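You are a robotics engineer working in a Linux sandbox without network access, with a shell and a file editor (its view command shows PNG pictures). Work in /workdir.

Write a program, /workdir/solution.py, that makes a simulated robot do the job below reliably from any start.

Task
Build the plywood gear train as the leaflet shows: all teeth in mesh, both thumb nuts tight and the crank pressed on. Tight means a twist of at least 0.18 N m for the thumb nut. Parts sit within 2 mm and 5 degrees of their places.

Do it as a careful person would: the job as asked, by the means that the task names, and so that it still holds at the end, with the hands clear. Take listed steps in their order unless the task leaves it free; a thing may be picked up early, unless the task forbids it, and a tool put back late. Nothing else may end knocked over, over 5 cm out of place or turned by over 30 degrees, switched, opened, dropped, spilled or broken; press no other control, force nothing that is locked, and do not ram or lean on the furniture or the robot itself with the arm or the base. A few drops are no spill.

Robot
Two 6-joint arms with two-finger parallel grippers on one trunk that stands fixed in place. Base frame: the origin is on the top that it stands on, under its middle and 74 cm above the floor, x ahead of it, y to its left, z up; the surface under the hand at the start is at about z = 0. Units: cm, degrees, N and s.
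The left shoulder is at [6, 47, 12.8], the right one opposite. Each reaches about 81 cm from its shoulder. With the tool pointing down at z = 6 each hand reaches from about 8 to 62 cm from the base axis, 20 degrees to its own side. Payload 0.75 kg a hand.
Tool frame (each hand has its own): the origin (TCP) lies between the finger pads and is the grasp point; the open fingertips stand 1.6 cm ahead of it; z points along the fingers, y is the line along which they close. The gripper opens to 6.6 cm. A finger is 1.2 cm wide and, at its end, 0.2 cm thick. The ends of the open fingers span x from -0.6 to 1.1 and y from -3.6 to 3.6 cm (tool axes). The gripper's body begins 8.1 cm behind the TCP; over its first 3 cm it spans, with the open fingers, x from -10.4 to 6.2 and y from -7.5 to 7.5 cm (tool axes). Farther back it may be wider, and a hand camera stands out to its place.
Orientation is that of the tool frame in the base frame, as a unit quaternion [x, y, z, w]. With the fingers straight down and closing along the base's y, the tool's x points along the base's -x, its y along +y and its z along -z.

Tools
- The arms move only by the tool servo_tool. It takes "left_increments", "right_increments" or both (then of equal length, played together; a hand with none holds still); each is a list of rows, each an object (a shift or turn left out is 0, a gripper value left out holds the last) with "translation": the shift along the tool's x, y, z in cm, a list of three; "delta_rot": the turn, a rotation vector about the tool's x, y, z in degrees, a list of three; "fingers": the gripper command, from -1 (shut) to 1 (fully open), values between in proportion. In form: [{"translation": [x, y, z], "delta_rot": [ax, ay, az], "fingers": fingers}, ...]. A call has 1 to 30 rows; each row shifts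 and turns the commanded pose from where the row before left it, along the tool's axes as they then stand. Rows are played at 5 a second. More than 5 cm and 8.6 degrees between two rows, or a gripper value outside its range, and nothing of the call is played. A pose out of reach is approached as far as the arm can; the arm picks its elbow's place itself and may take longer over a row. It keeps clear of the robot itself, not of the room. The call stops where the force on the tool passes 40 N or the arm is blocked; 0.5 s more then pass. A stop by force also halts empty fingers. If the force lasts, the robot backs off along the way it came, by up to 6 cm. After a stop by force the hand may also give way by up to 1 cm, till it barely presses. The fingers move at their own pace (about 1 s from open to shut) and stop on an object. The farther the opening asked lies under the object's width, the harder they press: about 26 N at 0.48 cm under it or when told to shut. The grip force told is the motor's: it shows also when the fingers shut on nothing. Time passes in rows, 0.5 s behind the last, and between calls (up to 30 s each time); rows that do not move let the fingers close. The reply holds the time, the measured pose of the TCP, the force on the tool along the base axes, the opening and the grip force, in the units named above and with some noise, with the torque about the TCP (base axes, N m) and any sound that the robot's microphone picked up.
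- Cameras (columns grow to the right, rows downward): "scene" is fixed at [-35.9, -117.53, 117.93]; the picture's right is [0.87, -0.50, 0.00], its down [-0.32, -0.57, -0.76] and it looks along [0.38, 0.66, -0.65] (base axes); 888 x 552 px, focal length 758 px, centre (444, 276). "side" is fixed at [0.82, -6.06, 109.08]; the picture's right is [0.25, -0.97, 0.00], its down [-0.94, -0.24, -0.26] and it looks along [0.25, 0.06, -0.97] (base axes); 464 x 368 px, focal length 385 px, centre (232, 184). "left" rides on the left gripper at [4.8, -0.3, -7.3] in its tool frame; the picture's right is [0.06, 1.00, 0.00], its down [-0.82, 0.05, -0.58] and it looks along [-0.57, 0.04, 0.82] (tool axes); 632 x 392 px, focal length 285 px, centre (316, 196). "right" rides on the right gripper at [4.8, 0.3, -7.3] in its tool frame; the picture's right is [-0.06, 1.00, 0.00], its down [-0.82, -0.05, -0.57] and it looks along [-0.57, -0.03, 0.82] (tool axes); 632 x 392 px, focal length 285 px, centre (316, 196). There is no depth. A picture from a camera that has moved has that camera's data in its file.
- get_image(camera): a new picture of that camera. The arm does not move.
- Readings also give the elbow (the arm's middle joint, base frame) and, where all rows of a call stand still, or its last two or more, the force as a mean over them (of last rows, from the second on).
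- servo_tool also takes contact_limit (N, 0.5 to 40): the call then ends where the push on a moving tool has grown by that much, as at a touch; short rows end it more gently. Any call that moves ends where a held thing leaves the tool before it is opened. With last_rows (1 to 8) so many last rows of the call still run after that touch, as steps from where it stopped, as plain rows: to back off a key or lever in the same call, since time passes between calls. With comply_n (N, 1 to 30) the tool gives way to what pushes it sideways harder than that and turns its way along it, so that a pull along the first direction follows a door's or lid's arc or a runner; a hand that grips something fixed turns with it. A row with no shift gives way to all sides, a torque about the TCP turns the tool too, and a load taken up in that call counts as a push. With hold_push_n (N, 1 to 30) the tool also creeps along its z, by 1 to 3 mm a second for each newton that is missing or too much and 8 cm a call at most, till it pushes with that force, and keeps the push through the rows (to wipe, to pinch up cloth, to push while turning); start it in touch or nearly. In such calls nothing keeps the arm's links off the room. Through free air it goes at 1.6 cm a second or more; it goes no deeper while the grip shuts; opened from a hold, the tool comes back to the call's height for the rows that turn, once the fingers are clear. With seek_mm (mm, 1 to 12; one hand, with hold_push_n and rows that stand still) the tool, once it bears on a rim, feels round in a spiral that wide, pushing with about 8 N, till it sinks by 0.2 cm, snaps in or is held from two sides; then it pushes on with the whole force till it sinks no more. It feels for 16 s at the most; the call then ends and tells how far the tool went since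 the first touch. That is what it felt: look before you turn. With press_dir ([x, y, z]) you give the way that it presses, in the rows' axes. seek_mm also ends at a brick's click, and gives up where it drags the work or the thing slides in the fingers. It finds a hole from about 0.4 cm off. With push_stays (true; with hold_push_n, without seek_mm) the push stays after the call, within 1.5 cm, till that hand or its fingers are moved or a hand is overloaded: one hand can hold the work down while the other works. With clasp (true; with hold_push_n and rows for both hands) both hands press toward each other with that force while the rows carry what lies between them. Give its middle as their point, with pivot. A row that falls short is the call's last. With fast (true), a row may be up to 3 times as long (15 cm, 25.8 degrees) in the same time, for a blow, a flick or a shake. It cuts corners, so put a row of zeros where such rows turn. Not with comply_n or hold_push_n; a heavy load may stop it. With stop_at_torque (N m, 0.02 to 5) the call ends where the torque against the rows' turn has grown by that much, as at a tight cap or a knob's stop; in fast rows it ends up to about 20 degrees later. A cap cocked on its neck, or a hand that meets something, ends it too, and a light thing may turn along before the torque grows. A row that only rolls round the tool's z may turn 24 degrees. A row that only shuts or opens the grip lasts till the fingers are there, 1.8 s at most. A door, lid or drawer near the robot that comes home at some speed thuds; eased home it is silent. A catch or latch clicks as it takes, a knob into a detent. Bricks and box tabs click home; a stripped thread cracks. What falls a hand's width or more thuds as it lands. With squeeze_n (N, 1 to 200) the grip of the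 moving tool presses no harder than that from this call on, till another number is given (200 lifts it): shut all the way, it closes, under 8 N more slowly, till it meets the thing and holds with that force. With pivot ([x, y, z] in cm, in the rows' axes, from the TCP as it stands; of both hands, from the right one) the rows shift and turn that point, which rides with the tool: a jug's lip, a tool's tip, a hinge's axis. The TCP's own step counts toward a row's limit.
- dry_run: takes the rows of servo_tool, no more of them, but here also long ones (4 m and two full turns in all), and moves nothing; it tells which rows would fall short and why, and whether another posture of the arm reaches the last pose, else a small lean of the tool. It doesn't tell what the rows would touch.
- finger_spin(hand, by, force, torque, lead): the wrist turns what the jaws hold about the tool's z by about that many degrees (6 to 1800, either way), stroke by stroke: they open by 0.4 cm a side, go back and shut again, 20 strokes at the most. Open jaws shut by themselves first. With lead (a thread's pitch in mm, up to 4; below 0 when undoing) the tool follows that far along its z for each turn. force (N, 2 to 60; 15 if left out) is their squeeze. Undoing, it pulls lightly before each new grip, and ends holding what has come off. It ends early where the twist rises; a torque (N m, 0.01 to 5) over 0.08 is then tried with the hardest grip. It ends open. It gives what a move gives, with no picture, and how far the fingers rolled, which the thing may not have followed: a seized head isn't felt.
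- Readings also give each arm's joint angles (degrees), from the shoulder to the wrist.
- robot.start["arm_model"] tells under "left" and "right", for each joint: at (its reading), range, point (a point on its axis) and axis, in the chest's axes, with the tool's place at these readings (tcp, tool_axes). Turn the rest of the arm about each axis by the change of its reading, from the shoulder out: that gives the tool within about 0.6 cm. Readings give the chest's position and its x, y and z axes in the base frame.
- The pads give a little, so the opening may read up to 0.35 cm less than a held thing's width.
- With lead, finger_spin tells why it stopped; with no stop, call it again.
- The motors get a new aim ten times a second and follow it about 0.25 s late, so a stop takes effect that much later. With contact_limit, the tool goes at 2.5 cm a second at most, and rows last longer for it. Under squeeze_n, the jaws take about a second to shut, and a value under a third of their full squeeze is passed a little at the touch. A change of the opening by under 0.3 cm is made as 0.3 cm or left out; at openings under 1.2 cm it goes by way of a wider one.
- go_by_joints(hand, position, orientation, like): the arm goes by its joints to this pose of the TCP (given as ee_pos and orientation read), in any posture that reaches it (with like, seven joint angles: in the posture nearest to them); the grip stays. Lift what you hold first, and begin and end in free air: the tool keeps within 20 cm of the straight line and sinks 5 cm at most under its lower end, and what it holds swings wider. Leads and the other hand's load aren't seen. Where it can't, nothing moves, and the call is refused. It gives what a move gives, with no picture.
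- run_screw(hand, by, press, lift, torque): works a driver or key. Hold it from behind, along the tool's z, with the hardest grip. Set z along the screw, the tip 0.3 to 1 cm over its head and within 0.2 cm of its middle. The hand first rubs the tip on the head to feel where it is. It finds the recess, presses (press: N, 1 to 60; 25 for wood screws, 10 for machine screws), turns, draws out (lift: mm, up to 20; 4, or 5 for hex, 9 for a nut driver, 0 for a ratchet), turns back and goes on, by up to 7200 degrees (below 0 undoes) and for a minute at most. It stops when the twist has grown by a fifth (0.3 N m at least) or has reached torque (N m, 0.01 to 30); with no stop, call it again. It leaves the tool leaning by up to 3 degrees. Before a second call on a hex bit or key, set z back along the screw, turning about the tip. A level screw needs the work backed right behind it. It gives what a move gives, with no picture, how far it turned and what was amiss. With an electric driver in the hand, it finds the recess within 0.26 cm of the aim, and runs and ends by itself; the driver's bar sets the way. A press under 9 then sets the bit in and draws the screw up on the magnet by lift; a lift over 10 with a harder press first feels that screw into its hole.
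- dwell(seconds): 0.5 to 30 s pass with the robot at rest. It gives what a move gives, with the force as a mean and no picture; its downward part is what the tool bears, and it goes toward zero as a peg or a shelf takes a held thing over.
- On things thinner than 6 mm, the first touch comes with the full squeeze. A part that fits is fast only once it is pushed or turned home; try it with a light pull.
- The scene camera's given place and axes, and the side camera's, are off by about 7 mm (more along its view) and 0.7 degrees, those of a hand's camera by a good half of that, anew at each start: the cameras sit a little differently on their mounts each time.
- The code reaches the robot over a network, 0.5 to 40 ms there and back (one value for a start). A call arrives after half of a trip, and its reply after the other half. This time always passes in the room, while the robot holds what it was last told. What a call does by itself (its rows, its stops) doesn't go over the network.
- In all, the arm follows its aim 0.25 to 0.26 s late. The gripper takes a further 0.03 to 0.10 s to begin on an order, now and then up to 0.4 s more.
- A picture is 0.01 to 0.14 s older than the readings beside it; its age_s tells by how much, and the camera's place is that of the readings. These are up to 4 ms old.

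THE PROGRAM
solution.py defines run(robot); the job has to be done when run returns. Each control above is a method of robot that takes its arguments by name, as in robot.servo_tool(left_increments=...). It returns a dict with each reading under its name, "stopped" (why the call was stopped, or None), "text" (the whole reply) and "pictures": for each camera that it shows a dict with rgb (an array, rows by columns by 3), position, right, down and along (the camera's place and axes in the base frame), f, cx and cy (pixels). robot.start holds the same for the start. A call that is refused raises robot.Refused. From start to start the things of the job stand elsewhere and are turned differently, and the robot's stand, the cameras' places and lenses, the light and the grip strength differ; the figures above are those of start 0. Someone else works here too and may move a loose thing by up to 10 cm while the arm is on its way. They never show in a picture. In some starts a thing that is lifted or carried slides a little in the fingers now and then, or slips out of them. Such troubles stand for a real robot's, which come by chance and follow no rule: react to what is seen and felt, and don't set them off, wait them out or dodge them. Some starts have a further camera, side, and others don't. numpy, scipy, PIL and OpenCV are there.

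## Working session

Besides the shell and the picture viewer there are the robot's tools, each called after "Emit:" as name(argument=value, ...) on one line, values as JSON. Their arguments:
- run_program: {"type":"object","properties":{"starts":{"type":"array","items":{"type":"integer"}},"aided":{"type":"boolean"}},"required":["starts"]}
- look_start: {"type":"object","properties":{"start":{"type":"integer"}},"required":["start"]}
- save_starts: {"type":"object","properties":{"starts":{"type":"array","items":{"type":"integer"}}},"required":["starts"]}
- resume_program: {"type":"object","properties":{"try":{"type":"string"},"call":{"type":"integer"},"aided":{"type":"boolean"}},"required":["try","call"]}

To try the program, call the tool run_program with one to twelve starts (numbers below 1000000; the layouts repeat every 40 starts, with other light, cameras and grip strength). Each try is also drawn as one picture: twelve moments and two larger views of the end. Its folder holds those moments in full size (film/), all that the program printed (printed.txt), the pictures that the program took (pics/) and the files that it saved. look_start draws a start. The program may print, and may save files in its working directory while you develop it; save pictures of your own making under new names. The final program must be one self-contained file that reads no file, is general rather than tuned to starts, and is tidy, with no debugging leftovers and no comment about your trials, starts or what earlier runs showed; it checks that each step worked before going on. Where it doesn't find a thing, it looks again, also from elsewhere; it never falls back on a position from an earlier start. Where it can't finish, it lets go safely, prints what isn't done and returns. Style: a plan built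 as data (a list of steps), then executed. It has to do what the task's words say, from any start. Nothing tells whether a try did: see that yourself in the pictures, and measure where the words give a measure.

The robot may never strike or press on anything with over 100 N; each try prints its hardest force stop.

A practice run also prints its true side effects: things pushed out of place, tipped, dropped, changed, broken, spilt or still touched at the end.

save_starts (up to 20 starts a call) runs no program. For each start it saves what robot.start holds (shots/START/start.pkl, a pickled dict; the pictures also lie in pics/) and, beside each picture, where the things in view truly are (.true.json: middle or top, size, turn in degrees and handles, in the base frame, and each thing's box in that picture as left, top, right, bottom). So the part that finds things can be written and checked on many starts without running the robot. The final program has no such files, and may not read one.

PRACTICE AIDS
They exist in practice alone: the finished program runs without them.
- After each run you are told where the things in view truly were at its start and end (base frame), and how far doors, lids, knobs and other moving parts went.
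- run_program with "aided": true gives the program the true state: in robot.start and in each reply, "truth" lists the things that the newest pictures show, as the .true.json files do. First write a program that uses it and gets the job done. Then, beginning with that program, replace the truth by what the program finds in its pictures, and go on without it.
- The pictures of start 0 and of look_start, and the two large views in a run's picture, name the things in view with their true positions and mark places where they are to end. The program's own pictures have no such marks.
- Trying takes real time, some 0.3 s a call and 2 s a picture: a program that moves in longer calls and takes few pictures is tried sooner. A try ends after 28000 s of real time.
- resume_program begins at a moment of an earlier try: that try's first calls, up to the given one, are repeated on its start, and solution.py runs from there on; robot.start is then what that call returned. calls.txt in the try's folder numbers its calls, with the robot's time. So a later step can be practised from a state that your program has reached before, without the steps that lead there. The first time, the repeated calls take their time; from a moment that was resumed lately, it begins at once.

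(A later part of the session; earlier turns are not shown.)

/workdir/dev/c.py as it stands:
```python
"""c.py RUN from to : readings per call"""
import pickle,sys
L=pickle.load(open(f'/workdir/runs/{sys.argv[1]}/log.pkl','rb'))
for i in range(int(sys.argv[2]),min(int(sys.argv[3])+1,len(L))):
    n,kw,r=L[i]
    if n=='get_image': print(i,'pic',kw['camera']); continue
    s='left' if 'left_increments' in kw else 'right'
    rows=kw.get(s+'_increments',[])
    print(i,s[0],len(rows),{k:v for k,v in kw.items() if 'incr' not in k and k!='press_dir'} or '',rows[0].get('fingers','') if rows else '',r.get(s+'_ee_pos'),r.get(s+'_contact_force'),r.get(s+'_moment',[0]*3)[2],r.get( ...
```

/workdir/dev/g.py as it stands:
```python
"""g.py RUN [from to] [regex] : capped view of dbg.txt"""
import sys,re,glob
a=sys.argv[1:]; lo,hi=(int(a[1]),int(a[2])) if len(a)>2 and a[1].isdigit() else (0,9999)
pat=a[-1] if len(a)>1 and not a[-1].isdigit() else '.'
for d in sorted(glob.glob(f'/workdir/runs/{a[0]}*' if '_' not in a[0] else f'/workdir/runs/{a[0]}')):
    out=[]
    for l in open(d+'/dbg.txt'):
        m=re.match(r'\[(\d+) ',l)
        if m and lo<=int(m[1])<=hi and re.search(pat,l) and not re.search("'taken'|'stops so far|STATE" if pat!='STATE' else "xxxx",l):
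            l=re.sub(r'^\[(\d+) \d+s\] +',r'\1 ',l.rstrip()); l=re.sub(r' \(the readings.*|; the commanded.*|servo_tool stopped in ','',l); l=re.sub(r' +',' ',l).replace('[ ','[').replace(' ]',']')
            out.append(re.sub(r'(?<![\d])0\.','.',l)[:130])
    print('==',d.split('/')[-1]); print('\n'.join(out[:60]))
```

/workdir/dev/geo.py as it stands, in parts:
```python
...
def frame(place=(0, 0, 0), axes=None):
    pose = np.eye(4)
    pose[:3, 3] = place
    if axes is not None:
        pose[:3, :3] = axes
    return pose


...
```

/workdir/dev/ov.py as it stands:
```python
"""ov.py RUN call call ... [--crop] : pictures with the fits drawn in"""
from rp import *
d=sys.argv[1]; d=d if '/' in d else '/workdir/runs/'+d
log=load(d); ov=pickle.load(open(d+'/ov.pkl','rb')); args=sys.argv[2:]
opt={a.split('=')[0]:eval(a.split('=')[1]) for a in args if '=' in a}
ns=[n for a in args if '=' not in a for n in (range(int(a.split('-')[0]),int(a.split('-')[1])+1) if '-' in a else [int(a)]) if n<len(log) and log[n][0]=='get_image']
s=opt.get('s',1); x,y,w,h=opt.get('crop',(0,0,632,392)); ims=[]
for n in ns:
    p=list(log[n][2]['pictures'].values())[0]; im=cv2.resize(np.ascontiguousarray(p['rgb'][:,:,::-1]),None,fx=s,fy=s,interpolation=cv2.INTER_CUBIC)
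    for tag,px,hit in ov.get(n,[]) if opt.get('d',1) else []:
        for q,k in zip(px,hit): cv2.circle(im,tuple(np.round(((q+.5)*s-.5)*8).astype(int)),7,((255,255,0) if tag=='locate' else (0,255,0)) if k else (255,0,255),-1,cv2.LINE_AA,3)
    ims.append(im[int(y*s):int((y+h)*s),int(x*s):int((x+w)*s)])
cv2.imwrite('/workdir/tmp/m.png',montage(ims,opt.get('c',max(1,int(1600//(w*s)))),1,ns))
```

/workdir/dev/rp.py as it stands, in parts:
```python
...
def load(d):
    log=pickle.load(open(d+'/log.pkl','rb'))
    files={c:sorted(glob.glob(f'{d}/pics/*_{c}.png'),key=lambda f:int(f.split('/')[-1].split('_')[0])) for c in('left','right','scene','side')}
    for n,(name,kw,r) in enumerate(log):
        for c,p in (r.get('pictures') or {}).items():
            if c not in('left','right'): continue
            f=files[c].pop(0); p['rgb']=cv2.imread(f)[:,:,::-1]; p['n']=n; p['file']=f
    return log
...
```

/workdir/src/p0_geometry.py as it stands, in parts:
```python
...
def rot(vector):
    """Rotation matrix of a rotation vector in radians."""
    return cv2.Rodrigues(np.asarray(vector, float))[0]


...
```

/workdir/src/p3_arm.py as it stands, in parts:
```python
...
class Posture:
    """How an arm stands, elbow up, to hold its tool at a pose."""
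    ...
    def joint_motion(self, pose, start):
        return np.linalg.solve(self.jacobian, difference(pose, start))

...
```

```bash
cd /workdir/dev; cat > jm.py <<'E'
"""jm.py RUN a b: commanded and made joint motion per call (deg), and the running lag"""
from rp import *
from p3_arm import *
def track(run,side):
    L=pickle.load(open(f'/workdir/runs/{run}/log.pkl','rb')); sh=np.array([6,47 if side=='left' else -47,12.8])
    P=lambda r:frame(r[side+'_ee_pos'],Rotation.from_quat(r[side+'_orientation']).as_matrix())
    rd=aim=P(L[0][2])
    for i,(n,kw,r) in enumerate(L):
        if side+'_increments' not in kw or 'refused' in r: continue
        a0=aim
        for row in kw[side+'_increments']:
            aim=aim@frame(row.get('translation',(0,0,0)),rot(np.radians(row.get('delta_rot',(0,0,0)))))
        new=P(r); po=Posture(sh,new)
        yield i,po,np.degrees(po.joint_motion(aim,a0)),np.degrees(po.joint_motion(new,rd)),np.degrees(po.joint_motion(aim,new)),r
        rd=new
        if r['stopped'] or 'hold_push_n' in kw or 'out of reach' in r['text']: aim=new
if __name__=='__main__':
    for i,po,cmd,made,lag,r in track(sys.argv[1],sys.argv[4]):
        if int(sys.argv[2])<=i<=int(sys.argv[3]): print(i,'cmd',cmd[:5],'made',made[:5],'lag',lag[:5],r[sys.argv[4]+'_contact_force'][2])
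    print('play',np.degrees(po.play))
E
python jm.py 051_start243 284 301 left; python jm.py 051_start271 43 49 left
```

```text
284 cmd [-1.15  2.26  1.27  0.77 -2.3 ] made [-0.83  0.78  1.24  0.51 -2.37] lag [-0.44  0.8  -0.31  0.19  0.02] 3.1
286 cmd [ 0.    0.24  0.53  0.5  -0.69] made [-0.06  0.22  0.34  0.44 -0.38] lag [-0.38  0.83 -0.14  0.25 -0.28] 3.4
287 cmd [ 0.    0.03  0.25  0.22 -0.32] made [-0.04  0.23 -0.05  0.09 -0.11] lag [-0.33  0.63  0.16  0.37 -0.48] 2.5
288 cmd [ 0.47  0.22  0.98 -0.36 -1.32] made [ 0.08  0.26  0.16 -0.1  -0.49] lag [ 0.06  0.6   0.97  0.11 -1.31] 11.5
289 cmd [ 0.14  0.15  0.48 -0.11 -0.92] made [-0.05 -0.13  0.44  0.26 -0.84] lag [ 0.25  0.89  1.   -0.25 -1.39] 12.7
291 cmd [-0.34 -2.36 -3.85  0.44  3.65] made [-0.03 -0.92 -1.81  0.12  2.38] lag [-0.07 -0.64 -0.9   0.07 -0.17] -5.5
292 cmd [-0.03 -5.37  8.32  0.5  -9.39] made [ 0.26 -5.43  7.73  0.62 -9.71] lag [-0.27 -0.57 -0.26 -0.27  0.12] -0.2
294 cmd [-0.55  1.49  3.03  0.07 -4.72] made [-0.4   0.37  2.61 -0.21 -4.34] lag [-0.42  0.51  0.21  0.01 -0.28] 2.9
296 cmd [ 0.    0.2   0.62  0.58 -0.75] made [-0.05  0.17  0.74  0.74 -0.91] lag [-0.36  0.55  0.08 -0.15 -0.12] 2.6
297 cmd [ 0.5   0.01  0.01 -1.09  0.47] made [ 0.01  0.12  0.05 -1.21  0.52] lag [ 0.14  0.45  0.04 -0.04 -0.17] 0.8
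298 cmd [ 0.21  0.   -0.01  0.3  -0.39] made [ 0.01  0.03 -0.02  0.05 -0.11] lag [ 0.33  0.42  0.05  0.21 -0.45] 1.4
299 cmd [ 0.22  0.   -0.01  0.07 -0.12] made [ 0.24 -0.03  0.09  0.27 -0.3 ] lag [ 0.31  0.45 -0.05  0.01 -0.28] 2.0
300 cmd [-0.    0.43  0.72 -0.3  -1.17] made [ 0.04 -0.02  0.38 -0.14 -0.99] lag [ 0.27  0.9   0.29 -0.15 -0.45] 9.0
301 cmd [-0.    0.48  0.43 -0.09 -0.36] made [ 0.1   0.04  0.17 -0.15 -0.42] lag [ 0.17  1.35  0.55 -0.09 -0.38] 12.7
play [0.26 0.41 0.42 0.08 0.08 0.22]
43 cmd [-0.07  2.4   1.3   0.21 -1.85] made [ 0.03  0.69  1.22  0.26 -2.12] lag [-0.25  0.77 -0.2  -0.41  0.22] 4.0
45 cmd [-0.25  0.28  0.3  -0.09 -0.48] made [ 0.01  0.46 -0.08 -0.45 -0.1 ] lag [-0.5   0.6   0.16 -0.06 -0.15] 3.8
46 cmd [-0.25 -0.02 -1.08  0.48  0.37] made [-0.21 -0.02  0.13  0.24 -0.01] lag [-0.55  0.61 -1.06  0.17  0.23] -2.0
47 cmd [-0.1   0.23  0.93  0.24 -1.69] made [-0.3   0.37 -0.33  0.59 -1.13] lag [-0.34  0.49  0.18 -0.17 -0.32] 2.5
48 cmd [ 0.51  0.02  0.19 -0.39 -0.03] made [ 0.03 -0.05  0.69 -0.21 -0.78] lag [ 0.14  0.57 -0.33 -0.35  0.44] 6.0
49 cmd [ 0.17  0.12  0.63 -0.21 -0.61] made [ 0.06 -0.02  0.16 -0.22 -0.52] lag [ 0.25  0.7   0.14 -0.34  0.35] 6.8
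play [0.26 0.39 0.42 0.08 0.08 0.22]
```

```bash
cd /workdir; python dev/g.py 051_start271 66 104 'transfer|refit|sink|level|RETRY|TROUB|inspect|closed' | cut -c1-100; python dev/g.py 051_start247 322 375 'twist|stroke|TROUB|REACH|transfer|inspect' | cut -c1-150;  python dev/g.py 051_start247 440 490 'twist|stroke' | cut -c1-60 | tr '\n' ';'
```

```text
== 051_start271
66 inspect 17 .74 [.02 -.01 -.01 -. .08 .]
66 TROUBLE the short spacer is not to be seen on the middle axle
72 inspect 0 .0 [. . . . . .]
88 transfer short spacer 0 [57.1 60.3 1.] left 40 2.0 6.5 False
90 refit 0 3 .07 [-.77 1.96 .53 -13.76 27.61 108.67] [56.34 62.3 1.54]
90 TROUBLE the short spacer is no longer where it was
== 051_start247
323 stroke .64 .2 .15 150 2.69 30.9 False
329 stroke .61 -.3 .14 66 2.65 31.1 True
335 twist .35 -142.1 2.65
336 twist .33 -138.2 2.64
337 twist .28 -133.8 2.65
338 twist .34 -130.2 2.65
339 twist .38 -125.8 2.65
339 twisted .21 .14162649838357452
344 twist .28 -151.6 2.69
345 twist .27 -147.8 2.69
346 twist .31 -144.2 2.69
347 twist .29 -139.9 2.65
348 twist .3 -136.0 2.65
348 twisted .16 .13571710153275676
353 twist .31 -132.1 2.65
354 twist .39 -128.3 2.65
355 twist .38 -124.4 2.65
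356 twist .37 -120.2 2.69
357 twist .44 -116.5 2.69
357 twisted .25 .13507130455705563
360 inspect 90 .94 [-.04 .02 .01 -.22 -.14 -4.7]
360 transfer thumb nut 1 [12.3 -35.8 .1] right -30 2.75 3.8 False
369 REACH w 1 (row 1: the arm would meet the robot's body; short by 2.0 cm and .0 degrees)
369 TROUBLE the right arm cannot get where it is to go
== 051_start247;441 stroke .29 .16 .13 149 2.65 30.8 False;449 stroke .62 .02 .12 130 .0 21.6 False;468 stroke .38 -.27 .12 -103 2.65 30.9 True;475 twist .31 -159.6 2.69;476 twist .37 -155.8 2.67;477 twist .31 -151.8 2.65;478 twist .28 -147.7 2.65;479 twist .33 -143.7 2.65;479 twisted .22 .10470525166127248;
```

```bash
cd /workdir; python dev/g.py 051_start271 72 150 'transfer|refit|sink|level|RETRY|TROUB|inspect|closed|search' | cut -c1-100; python dev/g.py 051_start247 360 385 '.' | cut -c1-120; python dev/g.py 051_start247 436 468 '.' | cut -c1-100; python dev/c.py 051_start247 440 450 | cut -c1-130
```

```text
== 051_start271
72 inspect 0 .0 [. . . . . .]
74 search ['short spacer']
76 search ['short spacer']
78 search ['short spacer']
80 search ['short spacer']
82 search ['short spacer']
84 search ['short spacer']
86 search ['short spacer']
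88 transfer short spacer 0 [57.1 60.3 1.] left 40 2.0 6.5 False
90 refit 0 3 .07 [-.77 1.96 .53 -13.76 27.61 108.67] [56.34 62.3 1.54]
90 TROUBLE the short spacer is no longer where it was
101 search ['short spacer']
103 search ['short spacer']
105 transfer short spacer 0 [35.3 -4.9 2.8] right 40 2.0 8.4 False
108 refit 1 54 .86 [-.01 -.57 -1.08 -70.01 67.83 67.53] [35.26 -5.43 1.74]
108 transfer short spacer 1 [35.3 -5.4 1.7] right 0 2.0 4.8 True
110 refit 1 50 .83 [-.09 . .04 .06 -.1 -.] [35.18 -5.43 1.77]
112 refit 1 46 .78 [. . . -.06 -.15 -.01] [35.18 -5.42 1.77]
115 closed 1.87 2.0
122 sink .11 [.04 -.01] [. 1.4 3.6]
123 sink -.33 [.02 -.01] [.5 .8 3.6]
124 level .2 4.27
126 sink -.19 [.01 .03] [-.2 -.3 7.6]
129 inspect 49 .82 [.03 .02 -.02 .09 -.07 .]
129 transfer tall spacer 1 [29. 13. -.1] left 0 2.0 .6 False
132 refit 1 105 .95 [.07 .24 .04 .53 .22 .04] [29.09 13.26 -.11]
134 refit 1 105 .95 [-.03 -.12 .09 -.17 .14 .02] [29.06 13.14 -.02]
135 closed 1.89 2.0
141 transfer tall spacer 1 [20.2 -.1 .] right 0 2.0 .6 True
144 refit 1 104 .94 [.02 .02 -.06 .16 .03 -.] [20.21 -.05 -.06]
146 refit 1 104 .94 [-.03 -. .03 -.08 -.11 -.01] [20.18 -.05 -.03]
149 closed 1.89 2.0
== 051_start247
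360 locate 191 .86 [-.02 -.04 -. -.24 -.16 -.06] [-2.78]
360 inspect 90 .94 [-.04 .02 .01 -.22 -.14 -4.7]
360 transfer thumb nut 1 [12.3 -35.8 .1] right -30 2.75 3.8 False
363 refit 1 92 1.0 [.23 .12 .03 -1.77 .93 -9.86] [12.51 -35.7 .12]
365 refit 1 76 1.0 [-.03 .01 .07 .25 -.1 .35] [12.48 -35.69 .19]
365 settle .125 [-.03 -.09 -.14 -.42 .21 -.28]
366 settle .145 [-.12 -.08 -.02 -.23 -.02 .34]
367 closed 2.65 2.75
369 REACH w 1 (row 1: the arm would meet the robot's body; short by 2.0 cm and .0 degrees)
369 TROUBLE the right arm cannot get where it is to go
373 hold 62 .98 [-.04 -.01 -.01 -.01 -.08 .15]
378 locate 672 .64 [-.1 -.05 .11 -.04 .16 -.1] [-.52 .29 -.94 -.83]
378 transfer thumb nut 1 [25.7 -24.2 -.1] right 0 2.75 .6 True
380 refit 1 93 .97 [.02 .01 .14 -.22 .08 1.58] [25.76 -24.18 .08]
382 refit 1 94 .98 [.01 .02 .01 -.26 .32 3.51] [25.77 -24.16 .09]
382 settle .12 [-.09 -.06 -.05 .15 .08 -3.77]
383 closed 2.67 2.75
== 051_start247
436 settle .169 [.03 . .18 .29 -.31 .23]
437 settle .205 [.02 .09 .2 .06 .11 .02]
438 settle .158 [. -.01 -.17 -.16 .06 -.24]
441 stroke .29 .16 .13 149 2.65 30.8 False
443 settle .201 [.09 .08 -.17 .12 -.11 .]
444 settle .177 [-.03 -.11 -.14 -.44 .2 .26]
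445 settle .271 [.04 .14 .23 .73 -.19 -.01]
446 settle .047 [.01 -.04 -.02 -.16 .04 .15]
449 STOPPED row 24 (right hand): the held thing left the tool
449 stroke .62 .02 .12 130 .0 21.6 False
453 locate 497 .85 [.01 -. -.02 .04 -.11 .2] [-1. -.6 -.15 -.2 5.84]
454 settle 1.542 [-1.16 .79 .64 1.03 .26 .79]
455 settle 1.453 [-1.14 .79 .4 .94 .11 1.38]
456 settle 1.29 [-1.03 .74 .18 .65 -.18 1.4]
457 settle 1.266 [-1.02 .73 -.06 .4 -.11 1.54]
458 settle 1.253 [-1. .73 -.14 .29 -.13 1.52]
459 settle 1.125 [.33 -.64 -.93 -1.4 -.03 -.41]
460 settle .808 [.4 -.54 -.43 -1.39 -.02 -.63]
463 locate 626 .86 [.03 .01 -. .02 .06 .07] [.24 .27 .44 1.99]
464 settle .349 [-.23 -.07 -.25 -.33 .54 .36]
465 settle .138 [-.1 -.02 -.1 -.57 .04 .28]
468 STOPPED row 4 (right hand): the torque grew by the amount asked
468 stroke .38 -.27 .12 -103 2.65 30.9 True
440 r 2   [30.82, -2.48, 8.52] [1.2, 2.7, -0.7] 0.0 2.65 31.1  
441 r 25 {'stop_at_torque': 0.08}  [30.84, -2.51, 8.48] [2.7, 3.7, -3.3] 0.16 2.65 30.8  
442 r 1  0.28787878787878785 [30.83, -2.49, 8.49] [4.1, 5.4, 0.0] 0.02 4.27 0.1  
443 r 14   [30.89, -2.43, 8.54] [1.8, 4.1, -1.6] -0.11 4.27 0.1  
444 r 2   [30.77, -2.62, 8.59] [2.0, 2.5, -3.9] -0.1 4.27 0.0  
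445 r 2   [30.84, -2.37, 8.93] [6.5, 10.5, 0.2] 0.16 4.27 0.0  
446 r 2   [30.81, -2.55, 8.7] [-0.1, -0.6, 2.1] 0.02 4.27 0.0  
447 r 1  -1.0 [30.69, -2.56, 8.59] [3.3, 6.5, 6.4] -0.03 2.69 31.1  
448 r 1   [30.69, -2.56, 8.59] [3.2, 5.3, 1.9] 0.1 2.69 31.0  
449 r 25 {'stop_at_torque': 0.08}  [29.22, -1.56, 8.77] [-1.5, -1.4, -1.2] 0.02 0.0 21.6 e commanded pose is now the measured one 
450 r 1  0.28787878787878785 [28.9, -1.45, 8.82] [-3.6, -6.8, -1.2] 0.08 4.23 0.2  
```

```bash
cd /workdir/dev; python jm.py 051_start247 441 466 right; python c.py 051_start247 451 462 | cut -c1-90; python ov.py 051_start247 453 463 s=1 c=2
```

```text
441 cmd [ 0.39 -0.65  1.12 -1.   -1.23] made [ 0.01  0.05 -0.   -0.13  0.04] lag [-0.13 -1.58  1.79  0.72 -1.18] -3.3
442 cmd [-0. -0. -0.  0. -0.] made [-0.03  0.01 -0.03  0.14  0.  ] lag [-0.1  -1.59  1.84  0.58 -1.19] 0.0
443 cmd [-0.26  0.6  -1.04  0.68  1.14] made [ 0.06  0.01 -0.12 -0.23 -0.09] lag [-0.1  -1.53  1.85  0.67 -0.99] -1.6
444 cmd [-0.01 -0.9   0.04  0.16  0.32] made [ 0.02 -0.01 -0.04  0.    0.7 ] lag [-0.13 -2.42  1.93  0.82 -1.37] -3.9
445 cmd [-0.   -0.17  0.29  0.06 -0.47] made [-0.03 -0.54  0.24  0.23 -0.92] lag [-0.11 -2.03  1.95  0.65 -0.92] 0.2
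446 cmd [ 0.02  1.82 -0.08 -0.26  0.51] made [ 0.02  0.43 -0.26 -0.23  0.73] lag [-0.11 -0.65  2.16  0.63 -1.15] 2.1
447 cmd [-0. -0. -0.  0. -0.] made [-0.01  0.02  0.19  0.33 -0.05] lag [-0.1  -0.66  1.96  0.3  -1.1 ] 6.4
448 cmd [-0.04 -0.76  0.62  0.41 -0.13] made [ 0.06  0.    0.   -0.15  0.  ] lag [-0.19 -1.42  2.58  0.86 -1.23] 1.9
449 cmd [-0.31  0.24 -0.41  0.8   0.46] made [ 1.34  0.56 -1.33  1.65  0.88] lag [-1.62 -1.22  2.62 -0.52 -0.69] -1.2
450 cmd [-0. -0. -0.  0. -0.] made [ 0.41 -0.02 -0.05 -0.09  0.2 ] lag [-0.41  0.02  0.05  0.09 -0.2 ] -1.2
451 cmd [ 0.15 -1.18 -2.35 -0.02  2.56] made [-0.02 -0.01 -2.01 -0.09  2.26] lag [-0.24 -1.16 -0.28  0.16  0.1 ] -5.4
452 cmd [-0.32  0.16 -0.27  0.82  0.29] made [ 0.2  -0.2  -0.71 -0.59  0.23] lag [-0.19 -0.81  0.19  0.1   0.09] 1.1
454 cmd [-1.94  2.22  2.53 -1.41 -2.1 ] made [-0.61  0.1   1.59 -0.53 -1.49] lag [-1.52  1.27  1.18 -0.78 -0.54] 11.8
455 cmd [-1.18  0.55  0.45 -0.69 -0.07] made [ 0.04  0.04 -0.07 -0.18  0.04] lag [-2.73  1.77  1.72 -1.3  -0.68] 19.1
456 cmd [-0.56  0.29  0.16 -0.35  0.53] made [ 0.02  0.12 -0.21 -0.39  0.22] lag [-3.31  1.94  2.1  -1.27 -0.39] 17.5
457 cmd [ 0.01  0.15  0.02 -0.03  0.43] made [ 0.01  0.21 -0.35 -0.06  0.4 ] lag [-3.3   1.88  2.48 -1.27 -0.37] 18.3
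458 cmd [ 0.05 -0.01 -0.01 -0.12  0.45] made [ 0.01  0.1  -0.16 -0.07  0.15] lag [-3.25  1.77  2.65 -1.31 -0.07] 17.7
459 cmd [ 0.04 -1.49 -0.36 -0.04  0.66] made [-1.72  0.26  1.09 -0.75  0.16] lag [-1.54  0.41  0.6  -0.67  0.6 ] 4.4
460 cmd [ 0.93 -0.16 -2.1   0.67  0.34] made [-0.02  0.11 -1.16  0.01  1.05] lag [-0.59  0.12 -0.31  0.   -0.12] -2.6
461 cmd [ 0.38 -1.91 -0.03  0.58 -0.82] made [-0.16 -0.91 -0.1   0.38 -1.07] lag [-0.04 -0.89 -0.24  0.22  0.13] -1.6
462 cmd [-0.01 -0.44 -3.16 -0.01  3.69] made [ 0.01 -0.71 -2.24 -0.06  3.19] lag [-0.07 -0.53 -1.33  0.27  0.7 ] -4.0
464 cmd [ 1.13  3.31  4.42  0.29 -4.65] made [ 0.64  2.08  3.14  0.68 -4.06] lag [ 0.42  0.46  0.35 -0.13 -0.05] 1.6
465 cmd [ 0.    0.02 -1.01 -0.44  0.38] made [ 0.11  0.19 -0.63 -0.56  0.42] lag [ 0.31  0.28 -0.02 -0.   -0.1 ] -1.3
466 cmd [-0. -0. -0.  0. -0.] made [ 0.06  0.1  -0.16 -0.16  0.07] lag [ 0.25  0.18  0.14  0.15 -0.17] -0.5
play [0.26 0.42 0.42 0.08 0.08 0.22]
451 r 2   [28.96, -1.44, 9.88] [0.1, 0.3, -5.4] 0.09 4.23 0.0  
452 r 12   [29.08, -1.26, 10.42] [4.3, 10.1, 1.1] -0.12 4.23 0.0  
453 pic right
454 r 5   [29.66, -1.73, 9.51] [-5.4, -0.9, 11.8] -0.18 4.18 0.1  
455 r 2   [29.69, -1.73, 9.51] [-6.8, 3.3, 19.1] -0.16 4.17 0.1  
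456 r 2   [29.8, -1.78, 9.52] [-10.1, -2.2, 17.5] -0.05 4.11 0.1  
457 r 2   [29.81, -1.79, 9.52] [-9.4, -0.2, 18.3] 0.03 4.1 0.1  
458 r 2   [29.83, -1.79, 9.52] [-8.3, 1.3, 17.7] 0.14 4.1 0.1  
459 r 3   [31.12, -3.14, 8.78] [0.2, 8.7, 4.4] 0.02 4.32 2.9  
460 r 2   [31.19, -3.05, 9.28] [-5.6, -10.9, -2.6] 0.15 4.23 0.1  
461 r 2   [31.42, -2.66, 10.11] [3.2, 7.0, -1.6] -0.1 4.23 0.1  
462 r 2   [31.31, -2.88, 11.93] [0.4, 0.7, -4.0] -0.12 4.23 0.1  
```

View /workdir/tmp/m.png

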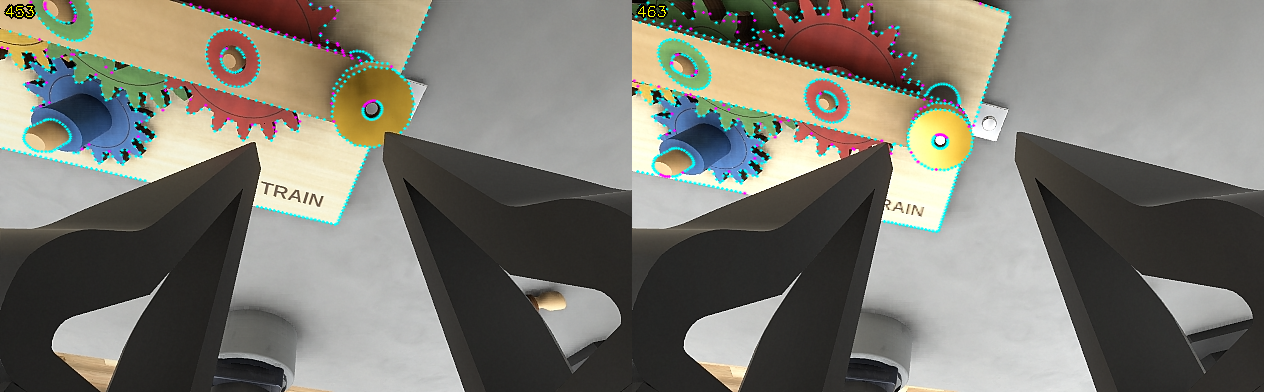

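```bash
cd /workdir; ls; wc -l src/*.py
```

```text
dev
pics
runs
shots
solution.py
src
src_bak_018
src_bak_023
src_bak_027
src_bak_028
src_bak_030
src_bak_031
src_bak_037
src_bak_038
src_bak_044
src_bak_046
src_bak_048
src_bak_050
src_bak_051
start0
tmp
    14 src/build.py
    65 src/hooks.py
   130 src/p0_geometry.py
   361 src/p1_vision.py
   210 src/p2_kit.py
   335 src/p3_arm.py
   252 src/p4_bench.py
   193 src/p5_ways.py
   480 src/p6_job.py
    13 src/p9_survey_test.py
    37 src/x_ab.py
     2 src/x_crank.py
    24 src/x_drop.py
    27 src/x_dry.py
     1 src/x_end.py
    13 src/x_jit.py
     1 src/x_nut.py
     1 src/x_plan.py
     8 src/x_quit.py
     8 src/x_res.py
    23 src/x_scr.py
    13 src/x_stair.py
    12 src/x_sway.py
  2223 total
```

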